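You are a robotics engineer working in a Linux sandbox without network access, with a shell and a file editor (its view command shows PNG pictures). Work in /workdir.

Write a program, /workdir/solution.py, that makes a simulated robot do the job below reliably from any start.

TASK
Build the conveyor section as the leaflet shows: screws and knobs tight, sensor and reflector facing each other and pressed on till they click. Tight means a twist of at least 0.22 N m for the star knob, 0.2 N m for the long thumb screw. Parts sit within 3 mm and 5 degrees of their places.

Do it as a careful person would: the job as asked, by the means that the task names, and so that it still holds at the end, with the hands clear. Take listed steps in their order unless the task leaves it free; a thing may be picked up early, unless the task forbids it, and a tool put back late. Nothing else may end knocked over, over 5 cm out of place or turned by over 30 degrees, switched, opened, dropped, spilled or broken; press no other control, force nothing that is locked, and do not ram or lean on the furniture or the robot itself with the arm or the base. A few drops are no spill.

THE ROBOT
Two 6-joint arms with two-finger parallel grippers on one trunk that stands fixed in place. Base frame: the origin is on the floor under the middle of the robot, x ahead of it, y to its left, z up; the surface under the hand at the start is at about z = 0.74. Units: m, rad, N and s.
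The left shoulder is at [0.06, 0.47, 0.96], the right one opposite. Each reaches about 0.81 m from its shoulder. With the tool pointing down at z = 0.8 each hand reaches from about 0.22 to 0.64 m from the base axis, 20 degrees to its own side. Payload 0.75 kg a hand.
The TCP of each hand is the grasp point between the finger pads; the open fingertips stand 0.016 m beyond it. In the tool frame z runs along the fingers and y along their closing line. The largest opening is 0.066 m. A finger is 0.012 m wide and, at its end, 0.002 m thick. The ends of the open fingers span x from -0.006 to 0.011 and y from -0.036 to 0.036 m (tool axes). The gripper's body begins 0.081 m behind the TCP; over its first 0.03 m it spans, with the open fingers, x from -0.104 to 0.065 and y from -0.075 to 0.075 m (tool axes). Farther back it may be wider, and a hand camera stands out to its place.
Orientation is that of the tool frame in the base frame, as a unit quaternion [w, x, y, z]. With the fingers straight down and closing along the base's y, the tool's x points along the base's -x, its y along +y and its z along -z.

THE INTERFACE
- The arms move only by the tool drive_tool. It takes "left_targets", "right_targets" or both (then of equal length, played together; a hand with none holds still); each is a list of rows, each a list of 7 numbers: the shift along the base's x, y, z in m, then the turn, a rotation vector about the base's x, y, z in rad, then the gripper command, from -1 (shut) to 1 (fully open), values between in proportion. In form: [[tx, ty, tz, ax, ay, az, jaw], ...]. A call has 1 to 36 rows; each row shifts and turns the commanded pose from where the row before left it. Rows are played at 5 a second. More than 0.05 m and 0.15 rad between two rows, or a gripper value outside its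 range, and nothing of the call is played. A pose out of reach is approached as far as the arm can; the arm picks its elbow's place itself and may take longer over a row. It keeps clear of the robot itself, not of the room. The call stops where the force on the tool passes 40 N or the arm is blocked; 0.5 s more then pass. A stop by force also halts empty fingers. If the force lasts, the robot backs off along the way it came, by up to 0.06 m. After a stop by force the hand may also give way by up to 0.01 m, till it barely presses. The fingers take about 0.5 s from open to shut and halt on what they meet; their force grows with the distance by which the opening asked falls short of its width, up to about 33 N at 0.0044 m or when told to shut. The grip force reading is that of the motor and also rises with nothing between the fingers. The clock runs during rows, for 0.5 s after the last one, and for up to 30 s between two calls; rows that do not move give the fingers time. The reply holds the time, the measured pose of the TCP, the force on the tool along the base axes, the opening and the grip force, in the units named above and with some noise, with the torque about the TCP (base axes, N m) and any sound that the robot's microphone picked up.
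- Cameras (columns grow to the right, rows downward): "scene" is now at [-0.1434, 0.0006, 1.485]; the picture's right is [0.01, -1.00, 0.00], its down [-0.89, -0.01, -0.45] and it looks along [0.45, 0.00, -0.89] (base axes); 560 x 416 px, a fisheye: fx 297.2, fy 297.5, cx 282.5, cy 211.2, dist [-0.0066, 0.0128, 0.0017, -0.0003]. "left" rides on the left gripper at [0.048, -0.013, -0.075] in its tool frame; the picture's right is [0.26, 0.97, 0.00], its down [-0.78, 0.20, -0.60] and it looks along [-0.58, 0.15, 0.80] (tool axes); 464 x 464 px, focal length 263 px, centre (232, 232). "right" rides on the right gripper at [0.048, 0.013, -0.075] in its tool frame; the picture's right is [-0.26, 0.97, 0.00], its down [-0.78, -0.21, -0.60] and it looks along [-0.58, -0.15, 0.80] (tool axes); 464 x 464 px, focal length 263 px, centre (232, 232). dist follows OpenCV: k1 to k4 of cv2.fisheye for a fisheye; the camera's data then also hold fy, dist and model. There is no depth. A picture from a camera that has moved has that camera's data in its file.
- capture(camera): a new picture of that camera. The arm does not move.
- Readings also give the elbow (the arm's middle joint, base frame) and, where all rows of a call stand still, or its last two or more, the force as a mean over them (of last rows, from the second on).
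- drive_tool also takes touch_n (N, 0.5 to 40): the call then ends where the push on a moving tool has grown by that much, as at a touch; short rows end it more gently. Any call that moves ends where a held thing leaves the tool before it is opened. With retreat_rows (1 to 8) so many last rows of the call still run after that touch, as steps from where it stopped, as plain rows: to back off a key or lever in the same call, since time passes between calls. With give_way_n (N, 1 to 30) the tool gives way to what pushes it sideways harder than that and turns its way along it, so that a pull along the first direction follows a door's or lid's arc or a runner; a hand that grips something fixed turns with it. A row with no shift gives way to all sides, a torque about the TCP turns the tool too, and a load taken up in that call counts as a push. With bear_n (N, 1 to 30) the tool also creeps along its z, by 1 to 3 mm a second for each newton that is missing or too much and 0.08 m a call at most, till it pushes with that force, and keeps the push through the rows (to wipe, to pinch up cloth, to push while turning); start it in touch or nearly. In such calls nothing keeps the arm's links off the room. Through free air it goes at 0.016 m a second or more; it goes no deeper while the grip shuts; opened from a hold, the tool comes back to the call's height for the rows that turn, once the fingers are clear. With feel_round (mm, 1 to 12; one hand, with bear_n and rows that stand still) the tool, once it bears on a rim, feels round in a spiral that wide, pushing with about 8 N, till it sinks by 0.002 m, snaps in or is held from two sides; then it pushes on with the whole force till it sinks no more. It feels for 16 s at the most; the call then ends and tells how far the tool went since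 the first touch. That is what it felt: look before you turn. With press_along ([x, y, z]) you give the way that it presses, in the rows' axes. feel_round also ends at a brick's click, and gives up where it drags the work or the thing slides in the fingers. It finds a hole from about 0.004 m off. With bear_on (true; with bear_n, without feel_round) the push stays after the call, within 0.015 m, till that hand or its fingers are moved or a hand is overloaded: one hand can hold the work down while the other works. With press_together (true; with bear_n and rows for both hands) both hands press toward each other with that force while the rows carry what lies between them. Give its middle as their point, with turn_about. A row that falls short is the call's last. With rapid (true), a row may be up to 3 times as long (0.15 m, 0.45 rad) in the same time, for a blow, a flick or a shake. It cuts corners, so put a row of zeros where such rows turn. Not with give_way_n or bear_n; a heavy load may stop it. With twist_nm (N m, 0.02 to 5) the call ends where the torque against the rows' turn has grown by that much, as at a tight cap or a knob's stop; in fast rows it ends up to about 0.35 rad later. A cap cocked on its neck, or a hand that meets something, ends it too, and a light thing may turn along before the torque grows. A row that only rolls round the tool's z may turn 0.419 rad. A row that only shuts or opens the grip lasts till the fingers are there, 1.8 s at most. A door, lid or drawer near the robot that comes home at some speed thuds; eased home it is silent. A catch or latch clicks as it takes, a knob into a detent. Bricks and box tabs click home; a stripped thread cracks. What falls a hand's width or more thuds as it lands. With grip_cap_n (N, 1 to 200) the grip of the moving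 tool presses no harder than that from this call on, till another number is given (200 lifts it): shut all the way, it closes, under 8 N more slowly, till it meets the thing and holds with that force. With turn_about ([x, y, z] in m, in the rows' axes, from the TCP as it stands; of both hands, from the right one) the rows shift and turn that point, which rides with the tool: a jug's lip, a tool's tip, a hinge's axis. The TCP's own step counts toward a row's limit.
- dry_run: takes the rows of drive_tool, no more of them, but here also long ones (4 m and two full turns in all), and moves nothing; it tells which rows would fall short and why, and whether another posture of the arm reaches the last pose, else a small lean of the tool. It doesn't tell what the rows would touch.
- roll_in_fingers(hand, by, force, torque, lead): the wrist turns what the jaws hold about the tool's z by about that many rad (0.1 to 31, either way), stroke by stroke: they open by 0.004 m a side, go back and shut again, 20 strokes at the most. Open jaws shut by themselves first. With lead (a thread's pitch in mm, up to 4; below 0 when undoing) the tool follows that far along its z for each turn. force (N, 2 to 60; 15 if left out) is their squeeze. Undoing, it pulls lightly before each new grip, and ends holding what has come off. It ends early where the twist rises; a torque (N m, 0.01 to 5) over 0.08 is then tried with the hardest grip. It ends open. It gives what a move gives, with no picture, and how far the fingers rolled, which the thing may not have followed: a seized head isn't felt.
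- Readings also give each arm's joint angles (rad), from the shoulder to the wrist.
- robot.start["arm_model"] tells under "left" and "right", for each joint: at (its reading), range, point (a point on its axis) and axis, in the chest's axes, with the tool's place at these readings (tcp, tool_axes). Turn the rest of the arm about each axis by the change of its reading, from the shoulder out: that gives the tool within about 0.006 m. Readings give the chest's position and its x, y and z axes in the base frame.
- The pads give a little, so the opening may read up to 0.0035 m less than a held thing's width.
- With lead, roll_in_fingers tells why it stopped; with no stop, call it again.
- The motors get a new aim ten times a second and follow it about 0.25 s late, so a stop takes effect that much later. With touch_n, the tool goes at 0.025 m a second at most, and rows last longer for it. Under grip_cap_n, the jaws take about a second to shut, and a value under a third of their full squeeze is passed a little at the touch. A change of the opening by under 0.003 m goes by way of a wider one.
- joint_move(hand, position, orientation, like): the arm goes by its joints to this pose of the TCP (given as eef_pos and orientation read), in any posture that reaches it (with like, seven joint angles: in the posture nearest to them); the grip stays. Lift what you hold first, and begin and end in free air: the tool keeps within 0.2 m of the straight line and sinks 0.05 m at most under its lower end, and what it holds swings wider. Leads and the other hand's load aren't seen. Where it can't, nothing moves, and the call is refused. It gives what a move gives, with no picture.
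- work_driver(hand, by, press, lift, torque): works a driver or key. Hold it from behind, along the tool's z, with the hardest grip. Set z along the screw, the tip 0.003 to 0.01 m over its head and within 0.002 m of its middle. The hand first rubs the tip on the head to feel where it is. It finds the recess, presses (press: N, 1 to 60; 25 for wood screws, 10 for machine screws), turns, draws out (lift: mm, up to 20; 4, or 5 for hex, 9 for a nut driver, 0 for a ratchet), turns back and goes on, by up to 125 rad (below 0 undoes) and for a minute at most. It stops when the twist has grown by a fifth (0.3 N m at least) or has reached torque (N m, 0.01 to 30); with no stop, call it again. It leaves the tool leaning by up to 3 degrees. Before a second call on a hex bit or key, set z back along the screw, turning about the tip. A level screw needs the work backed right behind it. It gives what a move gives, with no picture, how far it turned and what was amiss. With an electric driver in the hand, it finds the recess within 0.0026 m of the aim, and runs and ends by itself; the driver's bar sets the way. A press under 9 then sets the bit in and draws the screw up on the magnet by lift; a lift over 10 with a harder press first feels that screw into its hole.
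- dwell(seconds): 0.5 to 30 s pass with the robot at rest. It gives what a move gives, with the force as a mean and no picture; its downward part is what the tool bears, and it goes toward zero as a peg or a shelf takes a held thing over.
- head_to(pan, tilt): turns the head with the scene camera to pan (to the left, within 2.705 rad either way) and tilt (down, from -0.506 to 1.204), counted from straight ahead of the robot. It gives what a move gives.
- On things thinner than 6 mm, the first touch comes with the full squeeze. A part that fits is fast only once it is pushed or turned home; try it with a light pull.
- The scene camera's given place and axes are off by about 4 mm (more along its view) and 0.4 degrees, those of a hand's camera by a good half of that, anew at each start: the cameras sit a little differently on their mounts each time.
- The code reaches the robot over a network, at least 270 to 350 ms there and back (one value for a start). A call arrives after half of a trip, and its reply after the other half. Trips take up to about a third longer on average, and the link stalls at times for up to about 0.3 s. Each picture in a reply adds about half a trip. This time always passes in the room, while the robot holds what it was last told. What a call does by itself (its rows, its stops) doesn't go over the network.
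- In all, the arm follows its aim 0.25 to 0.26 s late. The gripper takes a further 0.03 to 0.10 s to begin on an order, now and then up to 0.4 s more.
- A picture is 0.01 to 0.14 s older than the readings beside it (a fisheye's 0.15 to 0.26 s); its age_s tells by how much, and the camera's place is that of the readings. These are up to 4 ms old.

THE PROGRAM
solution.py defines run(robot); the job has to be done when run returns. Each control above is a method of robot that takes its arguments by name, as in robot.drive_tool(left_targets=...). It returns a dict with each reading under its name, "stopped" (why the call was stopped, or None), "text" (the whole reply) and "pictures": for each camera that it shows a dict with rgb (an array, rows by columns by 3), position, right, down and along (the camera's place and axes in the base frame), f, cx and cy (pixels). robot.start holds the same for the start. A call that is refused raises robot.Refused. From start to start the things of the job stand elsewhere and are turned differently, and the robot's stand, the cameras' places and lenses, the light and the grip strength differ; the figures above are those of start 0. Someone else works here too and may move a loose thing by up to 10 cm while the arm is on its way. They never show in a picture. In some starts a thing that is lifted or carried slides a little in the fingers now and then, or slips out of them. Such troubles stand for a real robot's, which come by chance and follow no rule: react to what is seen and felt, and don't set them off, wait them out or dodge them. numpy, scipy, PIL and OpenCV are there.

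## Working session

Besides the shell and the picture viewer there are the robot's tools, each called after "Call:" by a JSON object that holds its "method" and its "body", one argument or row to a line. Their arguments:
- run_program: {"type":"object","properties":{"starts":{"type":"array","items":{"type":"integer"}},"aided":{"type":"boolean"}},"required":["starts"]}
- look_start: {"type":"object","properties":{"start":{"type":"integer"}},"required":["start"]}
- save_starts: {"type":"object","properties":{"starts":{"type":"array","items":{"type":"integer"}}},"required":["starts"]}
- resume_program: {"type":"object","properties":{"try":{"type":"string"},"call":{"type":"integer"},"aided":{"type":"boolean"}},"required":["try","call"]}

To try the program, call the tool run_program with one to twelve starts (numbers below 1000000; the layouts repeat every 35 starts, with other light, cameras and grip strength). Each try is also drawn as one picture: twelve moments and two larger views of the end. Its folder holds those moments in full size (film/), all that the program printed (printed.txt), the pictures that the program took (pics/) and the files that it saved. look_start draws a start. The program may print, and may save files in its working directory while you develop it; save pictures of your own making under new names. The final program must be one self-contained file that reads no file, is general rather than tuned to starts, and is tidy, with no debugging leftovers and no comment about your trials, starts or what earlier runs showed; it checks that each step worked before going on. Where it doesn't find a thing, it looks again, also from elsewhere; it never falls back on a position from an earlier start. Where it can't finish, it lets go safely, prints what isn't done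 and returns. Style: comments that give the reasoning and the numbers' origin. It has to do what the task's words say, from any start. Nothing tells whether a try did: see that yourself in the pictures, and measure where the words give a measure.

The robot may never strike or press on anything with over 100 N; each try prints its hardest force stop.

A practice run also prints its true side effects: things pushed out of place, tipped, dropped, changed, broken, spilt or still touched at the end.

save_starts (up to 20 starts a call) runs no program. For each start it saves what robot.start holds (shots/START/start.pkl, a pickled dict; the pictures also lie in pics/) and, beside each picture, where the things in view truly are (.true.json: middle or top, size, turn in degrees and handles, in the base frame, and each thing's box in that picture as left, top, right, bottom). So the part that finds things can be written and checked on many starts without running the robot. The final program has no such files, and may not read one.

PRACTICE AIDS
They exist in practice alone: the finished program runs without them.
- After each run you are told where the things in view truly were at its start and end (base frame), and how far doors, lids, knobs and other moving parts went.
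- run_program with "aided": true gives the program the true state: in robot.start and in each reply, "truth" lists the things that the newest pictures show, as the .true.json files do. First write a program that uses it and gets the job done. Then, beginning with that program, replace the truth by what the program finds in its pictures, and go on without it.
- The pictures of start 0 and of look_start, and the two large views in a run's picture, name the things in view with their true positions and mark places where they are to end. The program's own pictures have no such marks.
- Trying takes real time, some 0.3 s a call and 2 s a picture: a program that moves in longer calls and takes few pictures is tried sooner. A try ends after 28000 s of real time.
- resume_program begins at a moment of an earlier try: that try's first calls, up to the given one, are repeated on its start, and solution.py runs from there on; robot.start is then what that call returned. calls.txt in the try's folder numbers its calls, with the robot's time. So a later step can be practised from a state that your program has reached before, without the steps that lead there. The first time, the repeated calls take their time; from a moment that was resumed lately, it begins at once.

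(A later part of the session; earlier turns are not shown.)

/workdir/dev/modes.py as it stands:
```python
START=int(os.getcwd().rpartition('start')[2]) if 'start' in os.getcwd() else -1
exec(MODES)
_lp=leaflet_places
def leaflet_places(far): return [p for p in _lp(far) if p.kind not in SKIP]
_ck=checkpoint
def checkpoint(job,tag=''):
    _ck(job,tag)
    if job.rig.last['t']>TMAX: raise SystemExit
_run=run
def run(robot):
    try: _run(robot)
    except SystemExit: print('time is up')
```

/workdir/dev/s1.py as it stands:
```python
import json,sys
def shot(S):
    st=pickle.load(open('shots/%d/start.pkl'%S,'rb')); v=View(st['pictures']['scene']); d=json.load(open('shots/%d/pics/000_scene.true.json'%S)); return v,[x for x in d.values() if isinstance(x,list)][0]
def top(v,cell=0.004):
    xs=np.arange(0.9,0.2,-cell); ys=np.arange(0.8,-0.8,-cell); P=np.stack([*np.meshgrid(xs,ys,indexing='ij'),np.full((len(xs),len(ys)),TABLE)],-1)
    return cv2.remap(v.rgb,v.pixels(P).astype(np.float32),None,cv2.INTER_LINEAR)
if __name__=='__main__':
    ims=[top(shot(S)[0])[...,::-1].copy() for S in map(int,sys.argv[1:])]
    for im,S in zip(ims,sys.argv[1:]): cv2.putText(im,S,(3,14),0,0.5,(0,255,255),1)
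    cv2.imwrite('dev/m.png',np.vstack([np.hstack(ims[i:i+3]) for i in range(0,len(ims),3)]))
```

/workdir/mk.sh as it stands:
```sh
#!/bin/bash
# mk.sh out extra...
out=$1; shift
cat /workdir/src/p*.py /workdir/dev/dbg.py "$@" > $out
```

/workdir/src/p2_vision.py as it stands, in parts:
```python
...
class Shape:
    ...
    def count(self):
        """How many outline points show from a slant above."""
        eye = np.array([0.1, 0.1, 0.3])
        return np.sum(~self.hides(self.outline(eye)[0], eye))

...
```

```bash
cd /workdir; for f in runs/03[12]_start*/log.txt; do awk '/checkpoint/{on=($0~/fitting the (far|near) star knob/)} on&&/align/{printf "%s ",$NF} on&&/   knob /{printf "| "} END{print ""}' $f; done | grep -v '^$'; cat dev/all.sh; cat dev/off.py | head -70
```

```text
0 0 6 6 0 0 0 0 | | | 0 0 0 | 
0 0 | 0 0 | 
0 0 | 0 0 | 
0 0 | 0 0 0 0 0 | 
0 0 | 0 0 5 5 5 
0 0 | 0 0 | 
0 0 | 0 0 | 
0 0 | 0 0 | 
0 0 | 0 0 | 
0 0 | 0 0 | 
0 0 | 0 0 | 
0 0 | 0 0 | 
#!/bin/bash
cd /workdir; cat src/p*.py dev/dbg.py dev/o2.py > /tmp/o2.py; export OMP_NUM_THREADS=1; L=(${@:-$(seq 0 34)}); A=(); B=(); for i in ${!L[@]}; do if ((i%2)); then A+=(${L[$i]}); else B+=(${L[$i]}); fi; done
(timeout 570 python3 /tmp/o2.py ${A[@]} > /tmp/o2a.log 2>&1 &  timeout 570 python3 /tmp/o2.py ${B[@]} > /tmp/o2b.log 2>&1; wait); sort -n /tmp/o2a.log /tmp/o2b.log | cut -c1-230
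import sys,json
exec(open('dev/s1.py').read().split("def top")[0])
Arm.told_joints=lambda s: np.zeros(6)
class FakeRobot:
    Refused=KeyError; start={}
def offline(S):
    v,tr=shot(S); job=Job(FakeRobot()); fr=[t for t in tr if t['name']=='conveyor frame'][0]
    F=flat(*fr['centre'][:2],fr['yaw']*DEG); job.rig.spells=[dict(pose=F)]
    job.things=truth_things(tr); o=Overview(v)
    cells=GRID[o.bare]; x0=np.percentile(cells[:,0],0.1); y0,y1=np.percentile(cells[:,1],[0.1,99.9])
    bench=(GRID[...,0]>x0+.004)&(GRID[...,1]>y0+.004)&(GRID[...,1]<y1-.004); job.top=bench
    job.blocked=lambda: ~bench
    ls,LT,bs,BT={**pickle.load(open('dev/fixa.pkl','rb')),**pickle.load(open('dev/fixb.pkl','rb'))}[S]
    if S==17: LT=flat(F[0,3]+0.17,F[1,3]-0.03,0)@LEAFLET.rest
    job.things+=[Thing(LEAFLET,LT),Thing(BLOCK,BT)]
    job.places=leaflet_places(int(np.sign(F[0,1])))
    return job,(x0,y0,y1)
def picture(job,label=''):
    im=np.zeros((*GRID.shape[:2],3),np.uint8); im[job.top]=(90,70,20)
    for (s,T),c in zip(job.solids(),[(150,150,150)]+[{RAIL:(255,255,255),ROLLER:(200,200,120),STOP:(0,220,220),BLOCK:(60,120,180),SENSOR:(255,0,0),REFLECTOR:(0,100,255),LEAFLET:(120,120,160),KNOB:(0,0,0),SCREW:(0,0,200)}[t.kind] for t in job.things]): im[cells_under([(s,T)])]=c
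    for a in job.arms: im[np.abs(np.linalg.norm(GRID-a.shoulder[:2],axis=2)-0.582)<0.002]=(0,160,0)
    im=im[::-1,::-1][40:].copy(); cv2.putText(im,label,(3,14),0,0.5,(0,255,255),1); return im
if __name__=='__main__' and sys.argv[1]=='bench':
    for S in range(35):
        job,b=offline(S); print(S,np.round(b,3),job.rig.frame[:2,3],len(job.things))
```

```bash
cd /workdir; cat dev/o2.py; ./dev/all.sh 15 0 3 6 16 17 18 19 21 22 23 24
```

```text
exec(open('dev/off.py').read().split("if __name__")[0])
import time
OUT=[]
def say(*a):
    if a[0] in('shift','plan','pull','TROUBLE') or str(a[0]).startswith('   lead'): OUT.append(a)
def checkpoint(*a): pass
for S in map(int,sys.argv[1:]):
    job,b=offline(S); OUT.clear()
    if S in (11,17,25,12,14,28):
        F=job.rig.frame; bench=(GRID[...,0]>max(F[0,3]-0.29,0.24))&(np.abs(GRID[...,1]-F[1,3])<0.62); job.top=bench; job.blocked=lambda bench=bench: ~bench
    blk=job.things[-1]
    if any(clearance(carry(t.T,t.shape.skin)+0.02*EZ,[(blk.shape,raised(blk.T,.02))])<0.008 for t in job.things[:-2]): job.things.pop()
    a=picture(job,'%d'%S); t0=time.time(); N=[0]
    def pick(thing,plan): plan.arm.thing=thing; plan.arm.held=inv(plan.grasp.tool); plan.arm.grip_width=plan.grasp.width; thing.seat=None; N[0]+=1; job.busy=plan.arm
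    def set_down(arm,tool,goal,on_frame): arm.thing.T=goal; arm.thing.seat=inv(job.rig.frame)@goal if on_frame else None; arm.thing=None
    def pull(arm,grasp,poses): job.rig.spells[-1]['pose']=poses[-1]
    def put(arm,thing,seat,entry): thing.seat=seat.copy(); thing.T=job.rig.frame@seat; arm.thing=None
    job.pick=pick; job.set_down=set_down; job.pull=pull; job.inspect=job.check_stop=lambda *a:None; job.drop_in=job.lay_stop=job.stand_screw=job.start_knob=job.press_on=put
    job.tighten=lambda p: job.tight.add(p.name); job.use=lambda a:None
    def rec(): raise SystemError
    job.recover=rec
    import io,contextlib
    try:
        with contextlib.redirect_stdout(io.StringIO()): job.work()
    except SystemError: pass
    lead=[o for o in OUT if str(o[0]).startswith('   lead')]
    print(S,'carries',N[0],'t %.0f'%(time.time()-t0),lead[-1][0].strip() if lead else '',lead[-1][1] if lead else '','| shifts:',' '.join(o[1].split()[-1]+('*' if float(o[5])>4 else '') for o in OUT if o[0]=='shift'),'| hard:',' '.join('%s %s/%s'%(o[1].split()[-1],o[3],o[4]) for o in OUT if o[0]=='plan' and float(o[3])>3.5),[str(o[1:]) for o in OUT if o[0]=='TROUBLE'] or '',flush=True)
    cv2.imwrite('/tmp/lay%02d.png'%S,np.hstack([a,picture(job)]))
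0 carries 21 t 31 lead 40 right | shifts: rail knob rail screw | hard: screw 3.80/-52 
3 carries 21 t 16 lead 40 left | shifts: rail rail screw knob knob reflector | hard: screw 4.87/-58 
6 carries 23 t 19 lead 48 left | shifts: rail screw rail screw screw knob knob reflector | hard: screw 6.33/-58 
15 carries 19 t 12 lead 47 left | shifts: rail rail knob reflector | hard: screw 5.15/-64 screw 5.05/-58 
16 carries 23 t 37 lead 47 right | shifts: screw rail rail screw knob | hard: screw 3.51/-52 
17 carries 21 t 12 lead 46 left | shifts: rail rail roller knob knob reflector | hard: screw 3.60/-58 
18 carries 21 t 16 lead 42 left | shifts: rail rail screw knob knob reflector | hard: sensor 5.86/-24 
19 carries 21 t 15 lead 47 left | shifts: rail rail screw screw knob knob | hard: screw 3.96/-46 reflector 3.68/-18 
21 carries 20 t 12 lead 49 left | shifts: rail rail knob knob reflector | hard: screw 3.69/-58 
22 carries 20 t 20 lead 43 left | shifts: rail rail screw knob knob | hard:  
23 carries 20 t 13 lead 41 left | shifts: rail rail knob knob reflector | hard:  
24 carries 21 t 17 lead 41 left | shifts: rail rail roller* knob knob reflector | hard: screw 4.06/-58 screw 4.77/-52 sensor 4.60/-18 
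```

```bash
cd /workdir; (./dev/all.sh 25 26 27 28 29 30 31 32 33 34 1 2 4 5 7 8 9 10 11 12 13 14 20 > /tmp/all.out 2>&1); cat /tmp/all.out; cat dev/base.py | head -30; cat dev/inject.py | head -40; python3 -m pyflakes --version
```

```text
1 carries 19 t 13 lead 54 left | shifts: rail rail screw knob | hard: screw 4.27/-58 screw 3.80/-58 
2 carries 21 t 16 lead 40 left | shifts: rail rail screw knob knob reflector | hard:  
4 carries 20 t 14 lead 42 left | shifts: rail rail knob knob reflector | hard: screw 4.74/-52 screw 4.72/-70 
5 carries 23 t 38 lead 40 right | shifts: rail screw rail reflector screw | hard: screw 4.11/-64 screw 4.27/-58 
7 carries 23 t 53 lead 48 right | shifts: rail knob rail screw screw | hard: screw 3.56/-58 screw 4.36/-64 sensor 6.49/24 
8 carries 22 t 17 lead 55 left | shifts: rail screw reflector rail roller* knob knob | hard: stop 3.98/-6 screw 4.99/-52 screw 5.56/-76 
9 carries 20 t 12 lead 48 left | shifts: rail rail knob knob reflector | hard: screw 3.69/-52 
10 carries 25 t 35 lead 42 right | shifts: rail sensor rail knob stop screw knob | hard: screw 3.70/-52 
11 carries 21 t 14 lead 45 left | shifts: rail rail screw knob knob reflector | hard: screw 3.58/-46 screw 3.61/-46 
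12 carries 21 t 12 lead 40 left | shifts: rail rail knob knob* reflector sensor | hard: stop 4.54/42 
13 carries 20 t 10 lead 50 left | shifts: rail rail knob knob reflector | hard: reflector 4.74/-18 
14 carries 20 t 13 lead 40 left | shifts: rail rail knob knob reflector | hard: screw 5.95/-70 sensor 4.86/18 
20 carries 24 t 30 lead 42 right | shifts: knob rail rail stop screw knob | hard: screw 5.27/-64 
25 carries 24 t 44 lead 41 right | shifts: rail reflector knob rail screw screw | hard:  
26 carries 21 t 16 lead 53 left | shifts: rail knob rail screw knob reflector | hard: screw 4.41/-58 reflector 4.15/12 
27 carries 20 t 14 lead 40 left | shifts: rail knob rail knob reflector | hard: sensor 3.85/12 
28 carries 20 t 17 lead 40 left | shifts: rail rail knob knob reflector | hard: screw 4.92/-70 screw 4.07/-58 sensor 5.00/18 
29 carries 20 t 10 lead 48 left | shifts: rail rail roller knob knob | hard: screw 4.26/-52 reflector 4.11/-18 
30 carries 20 t 17 lead 52 left | shifts: rail rail knob knob reflector | hard: screw 5.11/-64 
31 carries 22 t 17 lead 42 left | shifts: rail knob reflector rail screw knob sensor | hard: stop 6.00/30 
32 carries 21 t 17 lead 40 left | shifts: rail rail roller* knob knob sensor | hard: stop 5.85/36 screw 5.43/-70 
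33 carries 21 t 18 lead 51 left | shifts: rail rail screw knob knob reflector | hard: reflector 6.41/24 
34 carries 20 t 16 lead 53 left | shifts: rail rail screw knob knob | hard: screw 3.97/-52 reflector 6.42/24 sensor 5.21/18 
import numpy as np, cv2, pickle, os, math
from scipy.spatial.transform import Rotation as Rot
np.set_printoptions(precision=4, suppress=True, linewidth=160)
def qR(q): return Rot.from_quat([q[1],q[2],q[3],q[0]]).as_matrix()
def rv(v): return Rot.from_rotvec(v).as_matrix()
def Rz(a): return rv([0,0,a])
DOWN=np.diag([-1.,1,-1])
class B:
    def __init__(s,robot):
        s.r=robot; s.last=robot.start; s.jaw={'left':1.,'right':1.}; s.log=[]
    def pose(s,h): return np.array(s.last[h+'_eef_pos']), qR(s.last[h+'_orientation'])
    def move(s,h,p,R,jaw=None,step=0.04,rstep=0.13,tail=0,**kw):
        p0,R0=s.pose(h)
        if jaw is not None: s.jaw[h]=jaw
        d=np.array(p)-p0; w=Rot.from_matrix(R@R0.T).as_rotvec()
        n=max(1,int(np.ceil(max(np.linalg.norm(d)/step,np.linalg.norm(w)/rstep))))
        rows=[[*(d/n),*(w/n),s.jaw[h]]]*n+[[0]*6+[s.jaw[h]]]*tail
        for i in range(0,len(rows),36):
            s.last=s.r.drive_tool(**{h+'_targets':[list(map(float,r)) for r in rows[i:i+36]]},**kw)
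            if s.last['stopped']: print('STOP',s.last['stopped']); break
        p1,R1=s.pose(h)
        print(h,'move',np.array(p),'err',(p1-p)*1000,np.degrees(Rot.from_matrix(R1@R.T).as_rotvec()),'F',s.last[h+'_wrist_force'],'pics',list(s.last.get('pictures',{})))
        return s.last
    def cap(s,c):
        o=s.r.capture(camera=c); s.log.append(o); return o
    def save(s,name='log.pkl'):
        pickle.dump(s.log,open(name,'wb'))
RNG=np.random.default_rng(START+1)
def drop_during(arm,action,share):
    """Runs action, letting the part fall at this share of its first rows."""
    play=arm.play
    def cut(rows,**o):
        arm.play=play; del arm.play
        k=int(share*len(rows)); jaw=float(np.clip(2*(arm.grip_width+0.012)/OPEN-1,-1,1))
        rows=rows[:k]+[r[:6]+[jaw] for r in rows[k:k+3]]
        for i in range(0,len(rows),36): arm.rig.call('drive_tool',**{arm.side+'_targets':rows[i:i+36]})
        arm.jaw=jaw; arm.aim=arm.told_joints(); arm.grip_width=0.2
        say('INJECT',arm.thing.name,k,carry(arm.tool()@arm.held,arm.thing.shape.middle))
        raise Trouble(f"the {arm.thing.name} slipped out of the fingers")
    arm.play=cut
    action()
python3.13: No module named pyflakes
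```

```bash
cd /workdir; cat > dev/lint.py <<'E'
import ast,sys,builtins,symtable,re
src=open(sys.argv[1]).read(); tree=ast.parse(src)
top=symtable.symtable(src,'s','exec'); G={s.get_name() for s in top.get_symbols() if s.is_assigned() or s.is_imported() or s.is_namespace()}
used=set()
def walk(t):
    for s in t.get_symbols():
        n=s.get_name()
        if s.is_referenced() and (s.is_global() or t is top):
            used.add(n)
            if n not in G and not hasattr(builtins,n): print('undefined',n,t.get_name())
        if t.get_type()==symtable.SymbolTableType.FUNCTION and s.is_local() and not s.is_referenced() and n not in('_','self') and not n.startswith('.'):
            def free(tt): return any((x.get_name()==n and x.is_free()) for c in tt.get_children() for x in c.get_symbols()) or any(free(c) for c in tt.get_children())
            if not free(t): print('unused local',n,t.get_name())
    for c in t.get_children(): walk(c)
walk(top)
print('unused globals',G-used)
attrs={n.attr for n in ast.walk(tree) if isinstance(n,ast.Attribute) and isinstance(n.ctx,ast.Load)}
defs={n.name for c in ast.walk(tree) if isinstance(c,ast.ClassDef) for n in c.body if isinstance(n,ast.FunctionDef)}
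stored={n.attr for n in ast.walk(tree) if isinstance(n,ast.Attribute) and isinstance(n.ctx,ast.Store)}
print('unused attrs',(defs|stored)-attrs-{'__init__'})
own={n.attr for n in ast.walk(tree) if isinstance(n,ast.Attribute) and isinstance(n.value,ast.Name) and n.value.id in('self','arm','thing','view','rig')}
print('unknown attrs',own-defs-stored)
print('long lines',sum(len(l)>140 for l in src.split('\n')),'lines',src.count('\n'))
E
cat > /tmp/m.py <<'E'
MODES="""SKIP=(); COLLECT=False\nTMAX=3300"""
E
./mk.sh solution.py /tmp/m.py dev/modes.py; cat src/p*.py > /tmp/s.py; python3 dev/lint.py /tmp/s.py
```

```text
unused local T spins
unused local axis spins
unused local z box
unused local length solids
unused local radius solids
unused local z knob_shape
unused local point grasps
unused local width grasps
unused local leans grasps
unused local cost grasps
unused local skews grasps
unused local axis find_anyhow
unused local ray find_anyhow
unused local step find_anyhow
unused local width finger_solids
unused local wedge finger_solids
unused local block finger_solids
undefined say find_mount
undefined mmdeg find_mount
undefined say bear_round
undefined mmdeg bear_round
undefined say tug
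unused local ys hand_points
unused local without solids
unused local near take_stock
unused local large take_stock
undefined say take_stock
undefined say seek
unused local span locate
unused local turns locate
unused local T free_places
undefined say pick
undefined mmdeg pick
undefined say see_held
undefined mmdeg see_held
undefined say set_down
undefined mmdeg set_down
undefined say shift
unused local giver fetch
undefined say fetch
unused local eyes leaflet_places
undefined say plan_pull
undefined say pull
undefined mmdeg pull
unused local hand genexpr
undefined say align
undefined mmdeg align
unused local target landings
undefined say landings
undefined mmdeg landings
undefined say insert
undefined mmdeg insert
unused local kind spare_parts
undefined say check_stop
undefined say stand_screw
undefined mmdeg stand_screw
unused local error start_knob
undefined say start_knob
undefined mmdeg start_knob
undefined say press_on
undefined say take_head
undefined mmdeg take_head
undefined say tighten
undefined mmdeg tighten
undefined checkpoint work
undefined say work
undefined Counted run
unused globals {'run'}
unused attrs set()
unknown attrs {'note', 'EDGE'}
long lines 4 lines 2443
```

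Call:
{"method": "run_program", "body": {
  "starts": [1031,1032,1033,1034,1036,1037,1038,1039,1040,1041,1042,1043]
}}

```text
start 1031: the program ran to its end; ended at 1786 s after 955 calls; force stops 0; side effects: none; picture: runs/033_start1031/film.png
truly, at the start (base frame, m): conveyor frame middle [0.543, -0.11, 0.785], turned -88.0 degrees; short steel roller middle [0.418, 0.301, 0.762], turned -107.0 degrees; short steel roller middle [0.466, 0.287, 0.762], turned -107.0 degrees; short steel roller middle [0.514, 0.272, 0.762], turned -107.0 degrees; short steel roller middle [0.562, 0.258, 0.762], turned -107.0 degrees; short steel roller middle [0.61, 0.243, 0.762], turned -107.0 degrees; short steel roller middle [0.657, 0.229, 0.762], turned -107.0 degrees; guide rail middle [0.308, -0.035, 0.751], turned -90.0 degrees; guide rail middle [0.387, -0.083, 0.751], turned -84.0 degrees; end stop middle [0.423, -0.349, 0.762], turned -65.0 degrees; star knob middle [0.271, -0.322, 0.752], turned 129.0 degrees; star knob middle [0.327, -0.438, 0.752], turned -128.0 degrees; long thumb screw middle [0.275, -0.237, 0.749], turned 8.0 degrees; long thumb screw middle [0.571, -0.431, 0.749], turned 90.0 degrees; light sensor middle [0.317, -0.561, 0.76], turned 114.0 degrees; reflector middle [0.588, -0.315, 0.76], turned 11.0 degrees
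truly, at the end (base frame, m): conveyor frame middle [0.407, -0.134, 0.785], turned -89.0 degrees; short steel roller middle [0.41, -0.185, 0.786], turned 1.0 degrees; short steel roller middle [0.408, -0.136, 0.786], turned 1.0 degrees; short steel roller middle [0.408, -0.036, 0.786], turned 1.0 degrees; short steel roller middle [0.405, -0.086, 0.786], turned -179.0 degrees; short steel roller middle [0.409, -0.236, 0.786], turned 1.0 degrees; short steel roller middle [0.407, 0.014, 0.786], turned 1.0 degrees; guide rail middle [0.484, -0.11, 0.807], turned -89.0 degrees; guide rail middle [0.33, -0.113, 0.807], turned -89.0 degrees; end stop middle [0.41, -0.285, 0.804], turned -88.0 degrees; star knob middle [0.484, -0.109, 0.83], turned 114.0 degrees; star knob middle [0.33, -0.112, 0.83], turned 51.0 degrees; long thumb screw middle [0.446, -0.29, 0.809], turned -154.0 degrees; long thumb screw middle [0.374, -0.291, 0.809], turned 172.0 degrees; light sensor middle [0.332, -0.212, 0.838], turned -89.0 degrees; reflector middle [0.486, -0.209, 0.838], turned -90.0 degrees
While tightening the far thumb screw: the grip on the thumb screw closed to 0 mm.
While tightening the far thumb screw: the thumb screw is no longer where it was.
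While fitting the far thumb screw: the thumb screw is no longer where it was.
The conveyor section is built.

start 1032: the program ran to its end; ended at 1965 s after 1021 calls; force stops 0; side effects: none; picture: runs/033_start1032/film.png
truly, at the start (base frame, m): conveyor frame middle [0.547, 0.078, 0.785], turned -89.0 degrees; short steel roller middle [0.329, 0.426, 0.762], turned -90.0 degrees; short steel roller middle [0.379, 0.425, 0.762], turned -90.0 degrees; short steel roller middle [0.697, 0.402, 0.754], turned 94.0 degrees; short steel roller middle [0.415, 0.238, 0.754], turned 90.0 degrees; short steel roller middle [0.529, 0.425, 0.762], turned -90.0 degrees; short steel roller middle [0.579, 0.425, 0.762], turned -90.0 degrees; guide rail middle [0.295, 0.185, 0.751], turned -92.0 degrees; guide rail middle [0.352, 0.113, 0.751], turned -89.0 degrees; end stop middle [0.568, -0.17, 0.762], turned 102.0 degrees; star knob middle [0.311, -0.161, 0.752], turned 51.0 degrees; star knob middle [0.334, -0.075, 0.752], turned 174.0 degrees; long thumb screw middle [0.309, -0.349, 0.749], turned 18.0 degrees; long thumb screw middle [0.402, -0.418, 0.75], turned -22.0 degrees; light sensor middle [0.397, -0.172, 0.76], turned -45.0 degrees; reflector middle [0.474, -0.339, 0.76], turned -125.0 degrees
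truly, at the end (base frame, m): conveyor frame middle [0.409, 0.083, 0.785], turned -91.0 degrees; short steel roller middle [0.412, 0.18, 0.786], turned -1.0 degrees; short steel roller middle [0.407, -0.02, 0.786], turned -1.0 degrees; short steel roller middle [0.408, 0.03, 0.786], turned 179.0 degrees; short steel roller middle [0.409, 0.231, 0.786], turned 179.0 degrees; short steel roller middle [0.41, 0.13, 0.786], turned -1.0 degrees; short steel roller middle [0.411, 0.081, 0.786], turned -1.0 degrees; guide rail middle [0.487, 0.104, 0.807], turned -91.0 degrees; guide rail middle [0.333, 0.106, 0.807], turned -91.0 degrees; end stop middle [0.407, -0.067, 0.804], turned -92.0 degrees; star knob middle [0.332, 0.107, 0.83], turned 176.0 degrees; star knob middle [0.486, 0.105, 0.83], turned -15.0 degrees; long thumb screw middle [0.442, -0.075, 0.809], turned 118.0 degrees; long thumb screw middle [0.37, -0.073, 0.809], turned 160.0 degrees; light sensor middle [0.331, 0.007, 0.838], turned -91.0 degrees; reflector middle [0.485, 0.005, 0.838], turned -91.0 degrees
While fitting the roller 1: the roller is no longer where it was.
While fitting the far rail: the guide rail would not go into its place.
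The conveyor section is built.

start 1033: the program ran to its end; ended at 2426 s after 1247 calls; force stops 4, the hardest at 54 N; side effects: none; picture: runs/033_start1033/film.png
truly, at the start (base frame, m): conveyor frame middle [0.533, 0.141, 0.785], turned -96.0 degrees; short steel roller middle [0.313, 0.466, 0.762], turned -89.0 degrees; short steel roller middle [0.363, 0.467, 0.762], turned -89.0 degrees; short steel roller middle [0.413, 0.467, 0.762], turned -89.0 degrees; short steel roller middle [0.463, 0.468, 0.762], turned -89.0 degrees; short steel roller middle [0.513, 0.468, 0.762], turned -89.0 degrees; short steel roller middle [0.726, 0.44, 0.754], turned -83.0 degrees; guide rail middle [0.291, 0.147, 0.751], turned -88.0 degrees; guide rail middle [0.368, 0.154, 0.751], turned -96.0 degrees; end stop middle [0.544, -0.132, 0.762], turned 27.0 degrees; star knob middle [0.454, -0.092, 0.752], turned -64.0 degrees; star knob middle [0.423, -0.36, 0.752], turned 161.0 degrees; long thumb screw middle [0.314, -0.082, 0.75], turned -48.0 degrees; long thumb screw middle [0.651, -0.26, 0.749], turned 4.0 degrees; light sensor middle [0.348, -0.387, 0.76], turned -127.0 degrees; reflector middle [0.306, -0.279, 0.76], turned -75.0 degrees
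truly, at the end (base frame, m): conveyor frame middle [0.405, 0.202, 0.785], turned -92.0 degrees; short steel roller middle [0.405, 0.2, 0.786], turned -2.0 degrees; short steel roller middle [0.409, 0.3, 0.786], turned -2.0 degrees; short steel roller middle [0.412, 0.35, 0.786], turned 178.0 degrees; short steel roller middle [0.407, 0.25, 0.786], turned -2.0 degrees; short steel roller middle [0.405, 0.151, 0.786], turned -2.0 degrees; short steel roller middle [0.402, 0.1, 0.786], turned -2.0 degrees; guide rail middle [0.483, 0.222, 0.807], turned -92.0 degrees; guide rail middle [0.436, 0.638, 0.751], turned -1.0 degrees; end stop middle [0.4, 0.052, 0.804], turned -93.0 degrees; star knob middle [0.454, -0.092, 0.752], turned -64.0 degrees; star knob middle [0.423, -0.36, 0.752], turned 161.0 degrees; long thumb screw middle [0.364, 0.047, 0.809], turned 110.0 degrees; long thumb screw middle [0.435, 0.044, 0.809], turned 108.0 degrees; light sensor middle [0.348, -0.387, 0.76], turned -127.0 degrees; reflector middle [0.306, -0.279, 0.76], turned -75.0 degrees
While bringing the frame near: the guide rail is no longer where it was.
While bringing the frame near: the guide rail slipped out of the fingers.
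While bringing the frame near: the guide rail slipped out of the fingers.
While bringing the frame near: the guide rail slipped out of the fingers.
While fitting the near rail: the guide rail would not go into its place.
While fitting the near rail: the guide rail would not go into its place.
While fitting the near rail: the guide rail would not go into its place.
While fitting the near rail: the guide rail would not go into its place.
While fitting the near rail: the guide rail would not go into its place.
While fitting the near rail: the guide rail would not go into its place.
Not done: near rail, far star knob, near star knob, reflector, light sensor.

start 1034: the program ran to its end; ended at 1801 s after 928 calls; force stops 0; side effects: none; picture: runs/033_start1034/film.png
truly, at the start (base frame, m): conveyor frame middle [0.531, -0.04, 0.785], turned -92.0 degrees; short steel roller middle [0.451, 0.324, 0.762], turned -76.0 degrees; short steel roller middle [0.499, 0.336, 0.762], turned -76.0 degrees; short steel roller middle [0.548, 0.348, 0.762], turned -76.0 degrees; short steel roller middle [0.596, 0.36, 0.762], turned -76.0 degrees; short steel roller middle [0.645, 0.372, 0.762], turned -76.0 degrees; short steel roller middle [0.693, 0.385, 0.762], turned -76.0 degrees; guide rail middle [0.306, -0.115, 0.751], turned 90.0 degrees; guide rail middle [0.363, 0.034, 0.751], turned -83.0 degrees; end stop middle [0.576, -0.321, 0.762], turned -17.0 degrees; star knob middle [0.394, -0.242, 0.752], turned -98.0 degrees; star knob middle [0.447, -0.49, 0.752], turned 129.0 degrees; long thumb screw middle [0.368, -0.184, 0.749], turned 109.0 degrees; long thumb screw middle [0.531, -0.438, 0.749], turned 147.0 degrees; light sensor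 middle [0.372, -0.298, 0.76], turned 93.0 degrees; reflector middle [0.476, -0.254, 0.76], turned 114.0 degrees
truly, at the end (base frame, m): conveyor frame middle [0.381, 0.063, 0.785], turned -92.0 degrees; short steel roller middle [0.388, 0.21, 0.786], turned -3.0 degrees; short steel roller middle [0.386, 0.161, 0.786], turned -3.0 degrees; short steel roller middle [0.385, 0.111, 0.786], turned -2.0 degrees; short steel roller middle [0.381, 0.06, 0.786], turned -2.0 degrees; short steel roller middle [0.379, 0.012, 0.786], turned -2.0 degrees; short steel roller middle [0.376, -0.04, 0.786], turned -2.0 degrees; guide rail middle [0.458, 0.083, 0.807], turned 88.0 degrees; guide rail middle [0.305, 0.089, 0.807], turned -92.0 degrees; end stop middle [0.374, -0.088, 0.804], turned -93.0 degrees; star knob middle [0.459, 0.083, 0.83], turned 93.0 degrees; star knob middle [0.305, 0.089, 0.83], turned -4.0 degrees; long thumb screw middle [0.338, -0.092, 0.809], turned 81.0 degrees; long thumb screw middle [0.41, -0.095, 0.809], turned 80.0 degrees; light sensor middle [0.301, -0.011, 0.838], turned -93.0 degrees; reflector middle [0.454, -0.017, 0.838], turned -92.0 degrees
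While fitting the end stop: the end stop is no longer where it was.
While fitting the light sensor: the light sensor is not fast and square on its pin.
The conveyor section is built.

start 1036: the program ran to its end; ended at 1384 s after 721 calls; force stops 0; side effects: none; picture: runs/033_start1036/film.png
truly, at the start (base frame, m): conveyor frame middle [0.536, 0.098, 0.785], turned -85.0 degrees; short steel roller middle [0.314, 0.396, 0.762], turned -71.0 degrees; short steel roller middle [0.361, 0.412, 0.762], turned -71.0 degrees; short steel roller middle [0.408, 0.428, 0.762], turned -71.0 degrees; short steel roller middle [0.456, 0.444, 0.762], turned -71.0 degrees; short steel roller middle [0.503, 0.46, 0.762], turned -71.0 degrees; short steel roller middle [0.726, 0.443, 0.754], turned -106.0 degrees; guide rail middle [0.331, 0.131, 0.751], turned -90.0 degrees; guide rail middle [0.372, 0.056, 0.751], turned -90.0 degrees; end stop middle [0.381, -0.147, 0.762], turned 76.0 degrees; star knob middle [0.279, -0.098, 0.752], turned -133.0 degrees; star knob middle [0.427, -0.359, 0.752], turned 49.0 degrees; long thumb screw middle [0.495, -0.315, 0.75], turned 2.0 degrees; long thumb screw middle [0.519, -0.226, 0.749], turned -93.0 degrees; light sensor middle [0.349, -0.391, 0.76], turned -165.0 degrees; reflector middle [0.666, -0.168, 0.76], turned 100.0 degrees
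truly, at the end (base frame, m): conveyor frame middle [0.392, 0.133, 0.785], turned -93.0 degrees; short steel roller middle [0.397, 0.23, 0.786], turned -3.0 degrees; short steel roller middle [0.401, 0.28, 0.786], turned -3.0 degrees; short steel roller middle [0.393, 0.181, 0.786], turned -3.0 degrees; short steel roller middle [0.393, 0.13, 0.786], turned -3.0 degrees; short steel roller middle [0.39, 0.08, 0.786], turned -3.0 degrees; short steel roller middle [0.387, 0.03, 0.786], turned -3.0 degrees; guide rail middle [0.404, 0.549, 0.751], turned 21.0 degrees; guide rail middle [0.486, 0.648, 0.751], turned -10.0 degrees; end stop middle [0.383, -0.021, 0.804], turned -89.0 degrees; star knob middle [0.279, -0.098, 0.752], turned -133.0 degrees; star knob middle [0.427, -0.359, 0.752], turned 49.0 degrees; long thumb screw middle [0.333, -0.039, 0.813], turned -23.0 degrees; long thumb screw middle [0.42, -0.026, 0.809], turned 86.0 degrees; light sensor middle [0.349, -0.391, 0.76], turned -165.0 degrees; reflector middle [0.666, -0.168, 0.76], turned 100.0 degrees
While fitting the roller 6: the roller slipped out of the fingers.
While tightening the near thumb screw: the grip on the thumb screw closed to 0 mm.
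While tightening the near thumb screw: the grip on the thumb screw closed to 0 mm.
While tightening the near thumb screw: the thumb screw is no longer where it was.
While tightening the near thumb screw: the grip on the thumb screw closed to 0 mm.
While tightening the near thumb screw: the grip on the thumb screw closed to 0 mm.
While tightening the near thumb screw: the grip on the thumb screw closed to 0 mm.
Not done: near thumb screw, far rail, near rail, far star knob, near star knob, reflector, light sensor.

start 1037: the program ran to its end; ended at 1731 s after 914 calls; force stops 0; side effects: none; picture: runs/033_start1037/film.png
truly, at the start (base frame, m): conveyor frame middle [0.451, -0.03, 0.785], turned -85.0 degrees; short steel roller middle [0.33, 0.337, 0.762], turned -108.0 degrees; short steel roller middle [0.378, 0.322, 0.762], turned -108.0 degrees; short steel roller middle [0.426, 0.307, 0.762], turned -108.0 degrees; short steel roller middle [0.473, 0.292, 0.762], turned -108.0 degrees; short steel roller middle [0.521, 0.276, 0.762], turned -108.0 degrees; short steel roller middle [0.569, 0.261, 0.762], turned -108.0 degrees; guide rail middle [0.269, 0.021, 0.751], turned -91.0 degrees; guide rail middle [0.315, -0.012, 0.751], turned -90.0 degrees; end stop middle [0.625, -0.372, 0.762], turned -122.0 degrees; star knob middle [0.278, -0.444, 0.752], turned 83.0 degrees; star knob middle [0.276, -0.293, 0.752], turned 18.0 degrees; long thumb screw middle [0.404, -0.259, 0.75], turned -67.0 degrees; long thumb screw middle [0.347, -0.594, 0.75], turned -149.0 degrees; light sensor middle [0.27, -0.182, 0.76], turned -150.0 degrees; reflector middle [0.591, -0.184, 0.76], turned 62.0 degrees
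truly, at the end (base frame, m): conveyor frame middle [0.369, 0.033, 0.785], turned -81.0 degrees; short steel roller middle [0.383, -0.068, 0.786], turned 9.0 degrees; short steel roller middle [0.348, 0.179, 0.786], turned 9.0 degrees; short steel roller middle [0.354, 0.129, 0.786], turned 9.0 degrees; short steel roller middle [0.36, 0.08, 0.786], turned 9.0 degrees; short steel roller middle [0.371, 0.031, 0.786], turned 9.0 degrees; short steel roller middle [0.378, -0.018, 0.786], turned 9.0 degrees; guide rail middle [0.441, 0.068, 0.807], turned -81.0 degrees; guide rail middle [0.289, 0.044, 0.807], turned -81.0 degrees; end stop middle [0.392, -0.115, 0.804], turned -81.0 degrees; star knob middle [0.289, 0.044, 0.83], turned -78.0 degrees; star knob middle [0.441, 0.068, 0.83], turned 143.0 degrees; long thumb screw middle [0.429, -0.116, 0.809], turned 164.0 degrees; long thumb screw middle [0.357, -0.128, 0.809], turned 162.0 degrees; light sensor middle [0.305, -0.055, 0.838], turned -81.0 degrees; reflector middle [0.457, -0.031, 0.838], turned -80.0 degrees
While bringing the frame near: the guide rail slipped out of the fingers.
The conveyor section is built.

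start 1038: the program ran to its end; ended at 1681 s after 854 calls; force stops 0; side effects: none; picture: runs/033_start1038/film.png
truly, at the start (base frame, m): conveyor frame middle [0.525, 0.133, 0.785], turned -94.0 degrees; short steel roller middle [0.269, 0.413, 0.754], turned 88.0 degrees; short steel roller middle [0.383, 0.472, 0.762], turned -94.0 degrees; short steel roller middle [0.433, 0.469, 0.762], turned -94.0 degrees; short steel roller middle [0.483, 0.465, 0.762], turned -94.0 degrees; short steel roller middle [0.715, 0.421, 0.754], turned -97.0 degrees; short steel roller middle [0.583, 0.458, 0.762], turned -94.0 degrees; guide rail middle [0.306, 0.134, 0.751], turned -96.0 degrees; guide rail middle [0.38, 0.169, 0.751], turned -93.0 degrees; end stop middle [0.469, -0.13, 0.762], turned -74.0 degrees; star knob middle [0.386, -0.348, 0.752], turned 118.0 degrees; star knob middle [0.325, -0.127, 0.752], turned 10.0 degrees; long thumb screw middle [0.56, -0.365, 0.749], turned 131.0 degrees; long thumb screw middle [0.454, -0.339, 0.749], turned 15.0 degrees; light sensor middle [0.309, -0.07, 0.76], turned 24.0 degrees; reflector middle [0.318, -0.183, 0.76], turned 132.0 degrees
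truly, at the end (base frame, m): conveyor frame middle [0.395, 0.199, 0.785], turned -92.0 degrees; short steel roller middle [0.396, 0.247, 0.786], turned 178.0 degrees; short steel roller middle [0.398, 0.297, 0.786], turned 178.0 degrees; short steel roller middle [0.399, 0.347, 0.786], turned 178.0 degrees; short steel roller middle [0.397, 0.197, 0.786], turned 178.0 degrees; short steel roller middle [0.392, 0.097, 0.786], turned 178.0 degrees; short steel roller middle [0.393, 0.147, 0.786], turned 179.0 degrees; guide rail middle [0.472, 0.22, 0.807], turned -92.0 degrees; guide rail middle [0.319, 0.223, 0.807], turned -92.0 degrees; end stop middle [0.392, 0.049, 0.804], turned -92.0 degrees; star knob middle [0.319, 0.224, 0.83], turned -46.0 degrees; star knob middle [0.473, 0.219, 0.83], turned 134.0 degrees; long thumb screw middle [0.355, 0.043, 0.809], turned -153.0 degrees; long thumb screw middle [0.427, 0.041, 0.809], turned 128.0 degrees; light sensor middle [0.316, 0.124, 0.838], turned -91.0 degrees; reflector middle [0.47, 0.119, 0.838], turned -91.0 degrees
The conveyor section is built.

start 1039: the program ran to its end; ended at 675 s after 319 calls; force stops 0; side effects: none; picture: runs/033_start1039/film.png
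truly, at the start (base frame, m): conveyor frame middle [0.511, 0.13, 0.785], turned -90.0 degrees; short steel roller middle [0.333, 0.451, 0.762], turned -88.0 degrees; short steel roller middle [0.383, 0.452, 0.762], turned -88.0 degrees; short steel roller middle [0.433, 0.454, 0.762], turned -88.0 degrees; short steel roller middle [0.483, 0.456, 0.762], turned -88.0 degrees; short steel roller middle [0.533, 0.457, 0.762], turned -88.0 degrees; short steel roller middle [0.747, 0.402, 0.754], turned -103.0 degrees; guide rail middle [0.317, 0.132, 0.751], turned -89.0 degrees; guide rail middle [0.378, 0.161, 0.751], turned -84.0 degrees; end stop middle [0.33, -0.092, 0.762], turned -167.0 degrees; star knob middle [0.592, -0.246, 0.752], turned 82.0 degrees; star knob middle [0.284, -0.299, 0.752], turned -66.0 degrees; long thumb screw middle [0.64, -0.182, 0.75], turned 136.0 degrees; long thumb screw middle [0.437, -0.154, 0.749], turned 135.0 degrees; light sensor middle [0.355, -0.271, 0.76], turned -59.0 degrees; reflector middle [0.348, -0.383, 0.76], turned 20.0 degrees
truly, at the end (base frame, m): conveyor frame middle [0.371, 0.192, 0.785], turned -86.0 degrees; short steel roller middle [0.366, 0.29, 0.786], turned 3.0 degrees; short steel roller middle [0.362, 0.34, 0.786], turned 4.0 degrees; short steel roller middle [0.37, 0.24, 0.786], turned 4.0 degrees; short steel roller middle [0.371, 0.19, 0.786], turned 4.0 degrees; short steel roller middle [0.376, 0.14, 0.786], turned 4.0 degrees; short steel roller middle [0.818, 0.33, 0.754], turned -144.0 degrees; guide rail middle [0.427, 0.575, 0.751], turned 0.0 degrees; guide rail middle [0.428, 0.621, 0.751], turned 0.0 degrees; end stop middle [0.33, -0.092, 0.762], turned -167.0 degrees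; star knob middle [0.592, -0.246, 0.752], turned 82.0 degrees; star knob middle [0.284, -0.299, 0.752], turned -66.0 degrees; long thumb screw middle [0.64, -0.182, 0.75], turned 136.0 degrees; long thumb screw middle [0.437, -0.154, 0.749], turned 135.0 degrees; light sensor middle [0.355, -0.271, 0.76], turned -59.0 degrees; reflector middle [0.348, -0.383, 0.76], turned 20.0 degrees
While fitting the roller 6: the grip on the roller closed to 0 mm.
While fitting the roller 6: the roller is no longer where it was.
While fitting the roller 6: the roller slipped out of the fingers.
While fitting the roller 6: neither hand can bring the roller to its place.
While fitting the roller 6: neither hand can bring the roller to its place.
While fitting the roller 6: neither hand can bring the roller to its place.
Not done: roller 6, end stop, far thumb screw, near thumb screw, far rail, near rail, far star knob, near star knob, reflector, light sensor.

start 1040: the program ran to its end; ended at 2065 s after 1053 calls; force stops 0; side effects: none; picture: runs/033_start1040/film.png
truly, at the start (base frame, m): conveyor frame middle [0.536, -0.097, 0.785], turned -95.0 degrees; short steel roller middle [0.374, 0.346, 0.762], turned -92.0 degrees; short steel roller middle [0.424, 0.345, 0.762], turned -92.0 degrees; short steel roller middle [0.474, 0.344, 0.762], turned -92.0 degrees; short steel roller middle [0.524, 0.342, 0.762], turned -92.0 degrees; short steel roller middle [0.498, 0.183, 0.754], turned -39.0 degrees; short steel roller middle [0.624, 0.34, 0.762], turned -92.0 degrees; guide rail middle [0.319, 0.051, 0.751], turned -93.0 degrees; guide rail middle [0.387, 0.046, 0.751], turned -89.0 degrees; end stop middle [0.437, -0.478, 0.762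], turned 67.0 degrees; star knob middle [0.606, -0.41, 0.752], turned -88.0 degrees; star knob middle [0.363, -0.24, 0.752], turned -63.0 degrees; long thumb screw middle [0.64, -0.326, 0.75], turned -14.0 degrees; long thumb screw middle [0.294, -0.333, 0.749], turned 145.0 degrees; light sensor middle [0.292, -0.257, 0.76], turned 143.0 degrees; reflector middle [0.329, -0.169, 0.76], turned -98.0 degrees
truly, at the end (base frame, m): conveyor frame middle [0.422, -0.142, 0.785], turned -88.0 degrees; short steel roller middle [0.424, -0.194, 0.786], turned 3.0 degrees; short steel roller middle [0.42, -0.044, 0.786], turned 2.0 degrees; short steel roller middle [0.421, -0.144, 0.786], turned 2.0 degrees; short steel roller middle [0.427, -0.244, 0.786], turned 3.0 degrees; short steel roller middle [0.419, -0.094, 0.786], turned 3.0 degrees; short steel roller middle [0.415, 0.005, 0.786], turned 2.0 degrees; guide rail middle [0.344, -0.123, 0.807], turned -87.0 degrees; guide rail middle [0.498, -0.115, 0.807], turned -88.0 degrees; end stop middle [0.429, -0.293, 0.804], turned -88.0 degrees; star knob middle [0.498, -0.116, 0.83], turned 115.0 degrees; star knob middle [0.344, -0.122, 0.83], turned 86.0 degrees; long thumb screw middle [0.465, -0.297, 0.809], turned 166.0 degrees; long thumb screw middle [0.393, -0.301, 0.809], turned 176.0 degrees; light sensor middle [0.348, -0.222, 0.838], turned -88.0 degrees; reflector middle [0.502, -0.216, 0.838], turned -88.0 degrees
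While fitting the far star knob: the star knob has slid off the wrist's axis.
The conveyor section is built.

start 1041: the program ran to its end; ended at 1699 s after 865 calls; force stops 0; side effects: none; picture: runs/033_start1041/film.png
truly, at the start (base frame, m): conveyor frame middle [0.521, 0.103, 0.785], turned -88.0 degrees; short steel roller middle [0.373, 0.323, 0.754], turned -7.0 degrees; short steel roller middle [0.449, 0.478, 0.762], turned -101.0 degrees; short steel roller middle [0.498, 0.469, 0.762], turned -101.0 degrees; short steel roller middle [0.547, 0.459, 0.762], turned -101.0 degrees; short steel roller middle [0.596, 0.45, 0.762], turned -101.0 degrees; short steel roller middle [0.645, 0.44, 0.762], turned -101.0 degrees; guide rail middle [0.305, 0.127, 0.751], turned 79.0 degrees; guide rail middle [0.387, 0.132, 0.751], turned -87.0 degrees; end stop middle [0.417, -0.368, 0.762], turned -76.0 degrees; star knob middle [0.336, -0.075, 0.752], turned -60.0 degrees; star knob middle [0.702, -0.182, 0.752], turned 15.0 degrees; long thumb screw middle [0.47, -0.131, 0.75], turned -24.0 degrees; long thumb screw middle [0.301, -0.244, 0.749], turned -123.0 degrees; light sensor middle [0.307, -0.429, 0.76], turned 30.0 degrees; reflector middle [0.31, -0.151, 0.76], turned 119.0 degrees
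truly, at the end (base frame, m): conveyor frame middle [0.406, 0.121, 0.785], turned -93.0 degrees; short steel roller middle [0.414, 0.268, 0.786], turned -3.0 degrees; short steel roller middle [0.41, 0.22, 0.786], turned 177.0 degrees; short steel roller middle [0.407, 0.17, 0.786], turned 177.0 degrees; short steel roller middle [0.407, 0.12, 0.786], turned 177.0 degrees; short steel roller middle [0.405, 0.07, 0.786], turned 177.0 degrees; short steel roller middle [0.4, 0.02, 0.786], turned 177.0 degrees; guide rail middle [0.484, 0.141, 0.807], turned 87.0 degrees; guide rail middle [0.331, 0.147, 0.807], turned -93.0 degrees; end stop middle [0.399, -0.029, 0.804], turned -93.0 degrees; star knob middle [0.484, 0.141, 0.83], turned 78.0 degrees; star knob middle [0.331, 0.148, 0.83], turned 148.0 degrees; long thumb screw middle [0.434, -0.037, 0.809], turned 72.0 degrees; long thumb screw middle [0.362, -0.034, 0.809], turned 63.0 degrees; light sensor middle [0.326, 0.048, 0.838], turned -93.0 degrees; reflector middle [0.479, 0.041, 0.838], turned -93.0 degrees
The conveyor section is built.

start 1042: the program ran to its end; ended at 1772 s after 957 calls; force stops 0; side effects: none; picture: runs/033_start1042/film.png
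truly, at the start (base frame, m): conveyor frame middle [0.529, 0.079, 0.785], turned -88.0 degrees; short steel roller middle [0.343, 0.454, 0.762], turned -91.0 degrees; short steel roller middle [0.393, 0.453, 0.762], turned -91.0 degrees; short steel roller middle [0.443, 0.453, 0.762], turned -91.0 degrees; short steel roller middle [0.493, 0.452, 0.762], turned -91.0 degrees; short steel roller middle [0.543, 0.452, 0.762], turned -91.0 degrees; short steel roller middle [0.593, 0.451, 0.762], turned -91.0 degrees; guide rail middle [0.316, 0.108, 0.751], turned -93.0 degrees; guide rail middle [0.424, 0.299, 0.751], turned 3.0 degrees; end stop middle [0.372, -0.153, 0.762], turned -96.0 degrees; star knob middle [0.397, 0.033, 0.752], turned 119.0 degrees; star knob middle [0.551, -0.215, 0.752], turned -87.0 degrees; long thumb screw middle [0.516, -0.378, 0.75], turned 147.0 degrees; long thumb screw middle [0.47, -0.206, 0.749], turned 118.0 degrees; light sensor middle [0.283, -0.143, 0.76], turned -120.0 degrees; reflector middle [0.593, -0.307, 0.76], turned -159.0 degrees
truly, at the end (base frame, m): conveyor frame middle [0.371, 0.177, 0.785], turned -92.0 degrees; short steel roller middle [0.375, 0.274, 0.786], turned -2.0 degrees; short steel roller middle [0.375, 0.325, 0.786], turned -2.0 degrees; short steel roller middle [0.373, 0.224, 0.786], turned -2.0 degrees; short steel roller middle [0.37, 0.175, 0.786], turned -2.0 degrees; short steel roller middle [0.37, 0.124, 0.786], turned -2.0 degrees; short steel roller middle [0.368, 0.075, 0.786], turned -2.0 degrees; guide rail middle [0.449, 0.198, 0.807], turned -92.0 degrees; guide rail middle [0.295, 0.202, 0.807], turned -92.0 degrees; end stop middle [0.364, 0.026, 0.804], turned -92.0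 degrees; star knob middle [0.448, 0.197, 0.83], turned -116.0 degrees; star knob middle [0.294, 0.203, 0.83], turned 86.0 degrees; long thumb screw middle [0.329, 0.021, 0.809], turned -157.0 degrees; long thumb screw middle [0.401, 0.019, 0.809], turned 124.0 degrees; light sensor middle [0.291, 0.103, 0.838], turned -93.0 degrees; reflector middle [0.445, 0.097, 0.838], turned -92.0 degrees
While bringing the frame near: the guide rail slipped out of the fingers.
While tightening the far thumb screw: the grip on the thumb screw closed to 0 mm.
While tightening the far thumb screw: the grip on the thumb screw closed to 0 mm.
While tightening the far thumb screw: the grip on the thumb screw closed to 0 mm.
The conveyor section is built.

start 1043: the program crashed; ended at 953 s after 487 calls; force stops 0; side effects: stop screw1 is still touched; picture: runs/033_start1043/film.png
truly, at the start (base frame, m): conveyor frame middle [0.515, 0.206, 0.785], turned -92.0 degrees; short steel roller middle [0.309, 0.529, 0.762], turned -77.0 degrees; short steel roller middle [0.358, 0.54, 0.762], turned -77.0 degrees; short steel roller middle [0.406, 0.551, 0.762], turned -77.0 degrees; short steel roller middle [0.455, 0.562, 0.762], turned -77.0 degrees; short steel roller middle [0.504, 0.573, 0.762], turned -77.0 degrees; short steel roller middle [0.553, 0.584, 0.762], turned -77.0 degrees; guide rail middle [0.296, 0.22, 0.751], turned -89.0 degrees; guide rail middle [0.37, 0.187, 0.751], turned -99.0 degrees; end stop middle [0.391, -0.366, 0.762], turned 25.0 degrees; star knob middle [0.483, -0.023, 0.752], turned -74.0 degrees; star knob middle [0.414, -0.019, 0.752], turned 129.0 degrees; long thumb screw middle [0.393, -0.112, 0.749], turned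 -156.0 degrees; long thumb screw middle [0.543, -0.217, 0.749], turned -161.0 degrees; light sensor middle [0.394, -0.187, 0.76], turned -66.0 degrees; reflector middle [0.439, -0.2, 0.76], turned -59.0 degrees
truly, at the end (base frame, m): conveyor frame middle [0.392, 0.215, 0.785], turned -94.0 degrees; short steel roller middle [0.398, 0.312, 0.786], turned -4.0 degrees; short steel roller middle [0.402, 0.362, 0.786], turned -4.0 degrees; short steel roller middle [0.396, 0.263, 0.786], turned 176.0 degrees; short steel roller middle [0.393, 0.213, 0.786], turned 176.0 degrees; short steel roller middle [0.389, 0.162, 0.786], turned -4.0 degrees; short steel roller middle [0.386, 0.113, 0.786], turned 176.0 degrees; guide rail middle [0.534, 0.46, 0.751], turned 10.0 degrees; guide rail middle [0.416, 0.676, 0.751], turned 10.0 degrees; end stop middle [0.383, 0.064, 0.804], turned -93.0 degrees; star knob middle [0.483, -0.023, 0.752], turned -74.0 degrees; star knob middle [0.414, -0.019, 0.752], turned 129.0 degrees; long thumb screw middle [0.418, 0.056, 0.809], turned 171.0 degrees; long thumb screw middle [0.346, 0.061, 0.817], turned 36.0 degrees; light sensor middle [0.394, -0.187, 0.76], turned -66.0 degrees; reflector middle [0.439, -0.2, 0.76], turned -59.0 degrees
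While bringing the frame near: the guide rail slipped out of the fingers.
While bringing the frame near: the guide rail slipped out of the fingers.
Traceback (most recent call last):
  File "solution.py", line 2528, in run
    try: _run(robot)
         ~~~~^^^^^^^
  File "solution.py", line 2443, in run
    Job(robot).work()
    ~~~~~~~~~~~~~~~^^
  File "solution.py", line 2413, in work
    method(*arguments)
    ~~~~~~^^^^^^^^^^^^
  File "solution.py", line 2343, in tighten
    say("%6.1f stroke" % self.rig.last["t"], stroke, "w %.1f" % (arm.width() / MM), "turned %.2f" % (arm.joints()[5] - start), "%.2f" % arm.twist(), mmdeg(gap(arm.tool(), gripped))[:3], arm.reading("wrist_force"), stopped and stopped[:40], self.rig.heard.strip())
                                                                                                                                                                                                                                  ~~~~~~~^^^^^
TypeError: 'bool' object is not subscriptable
```

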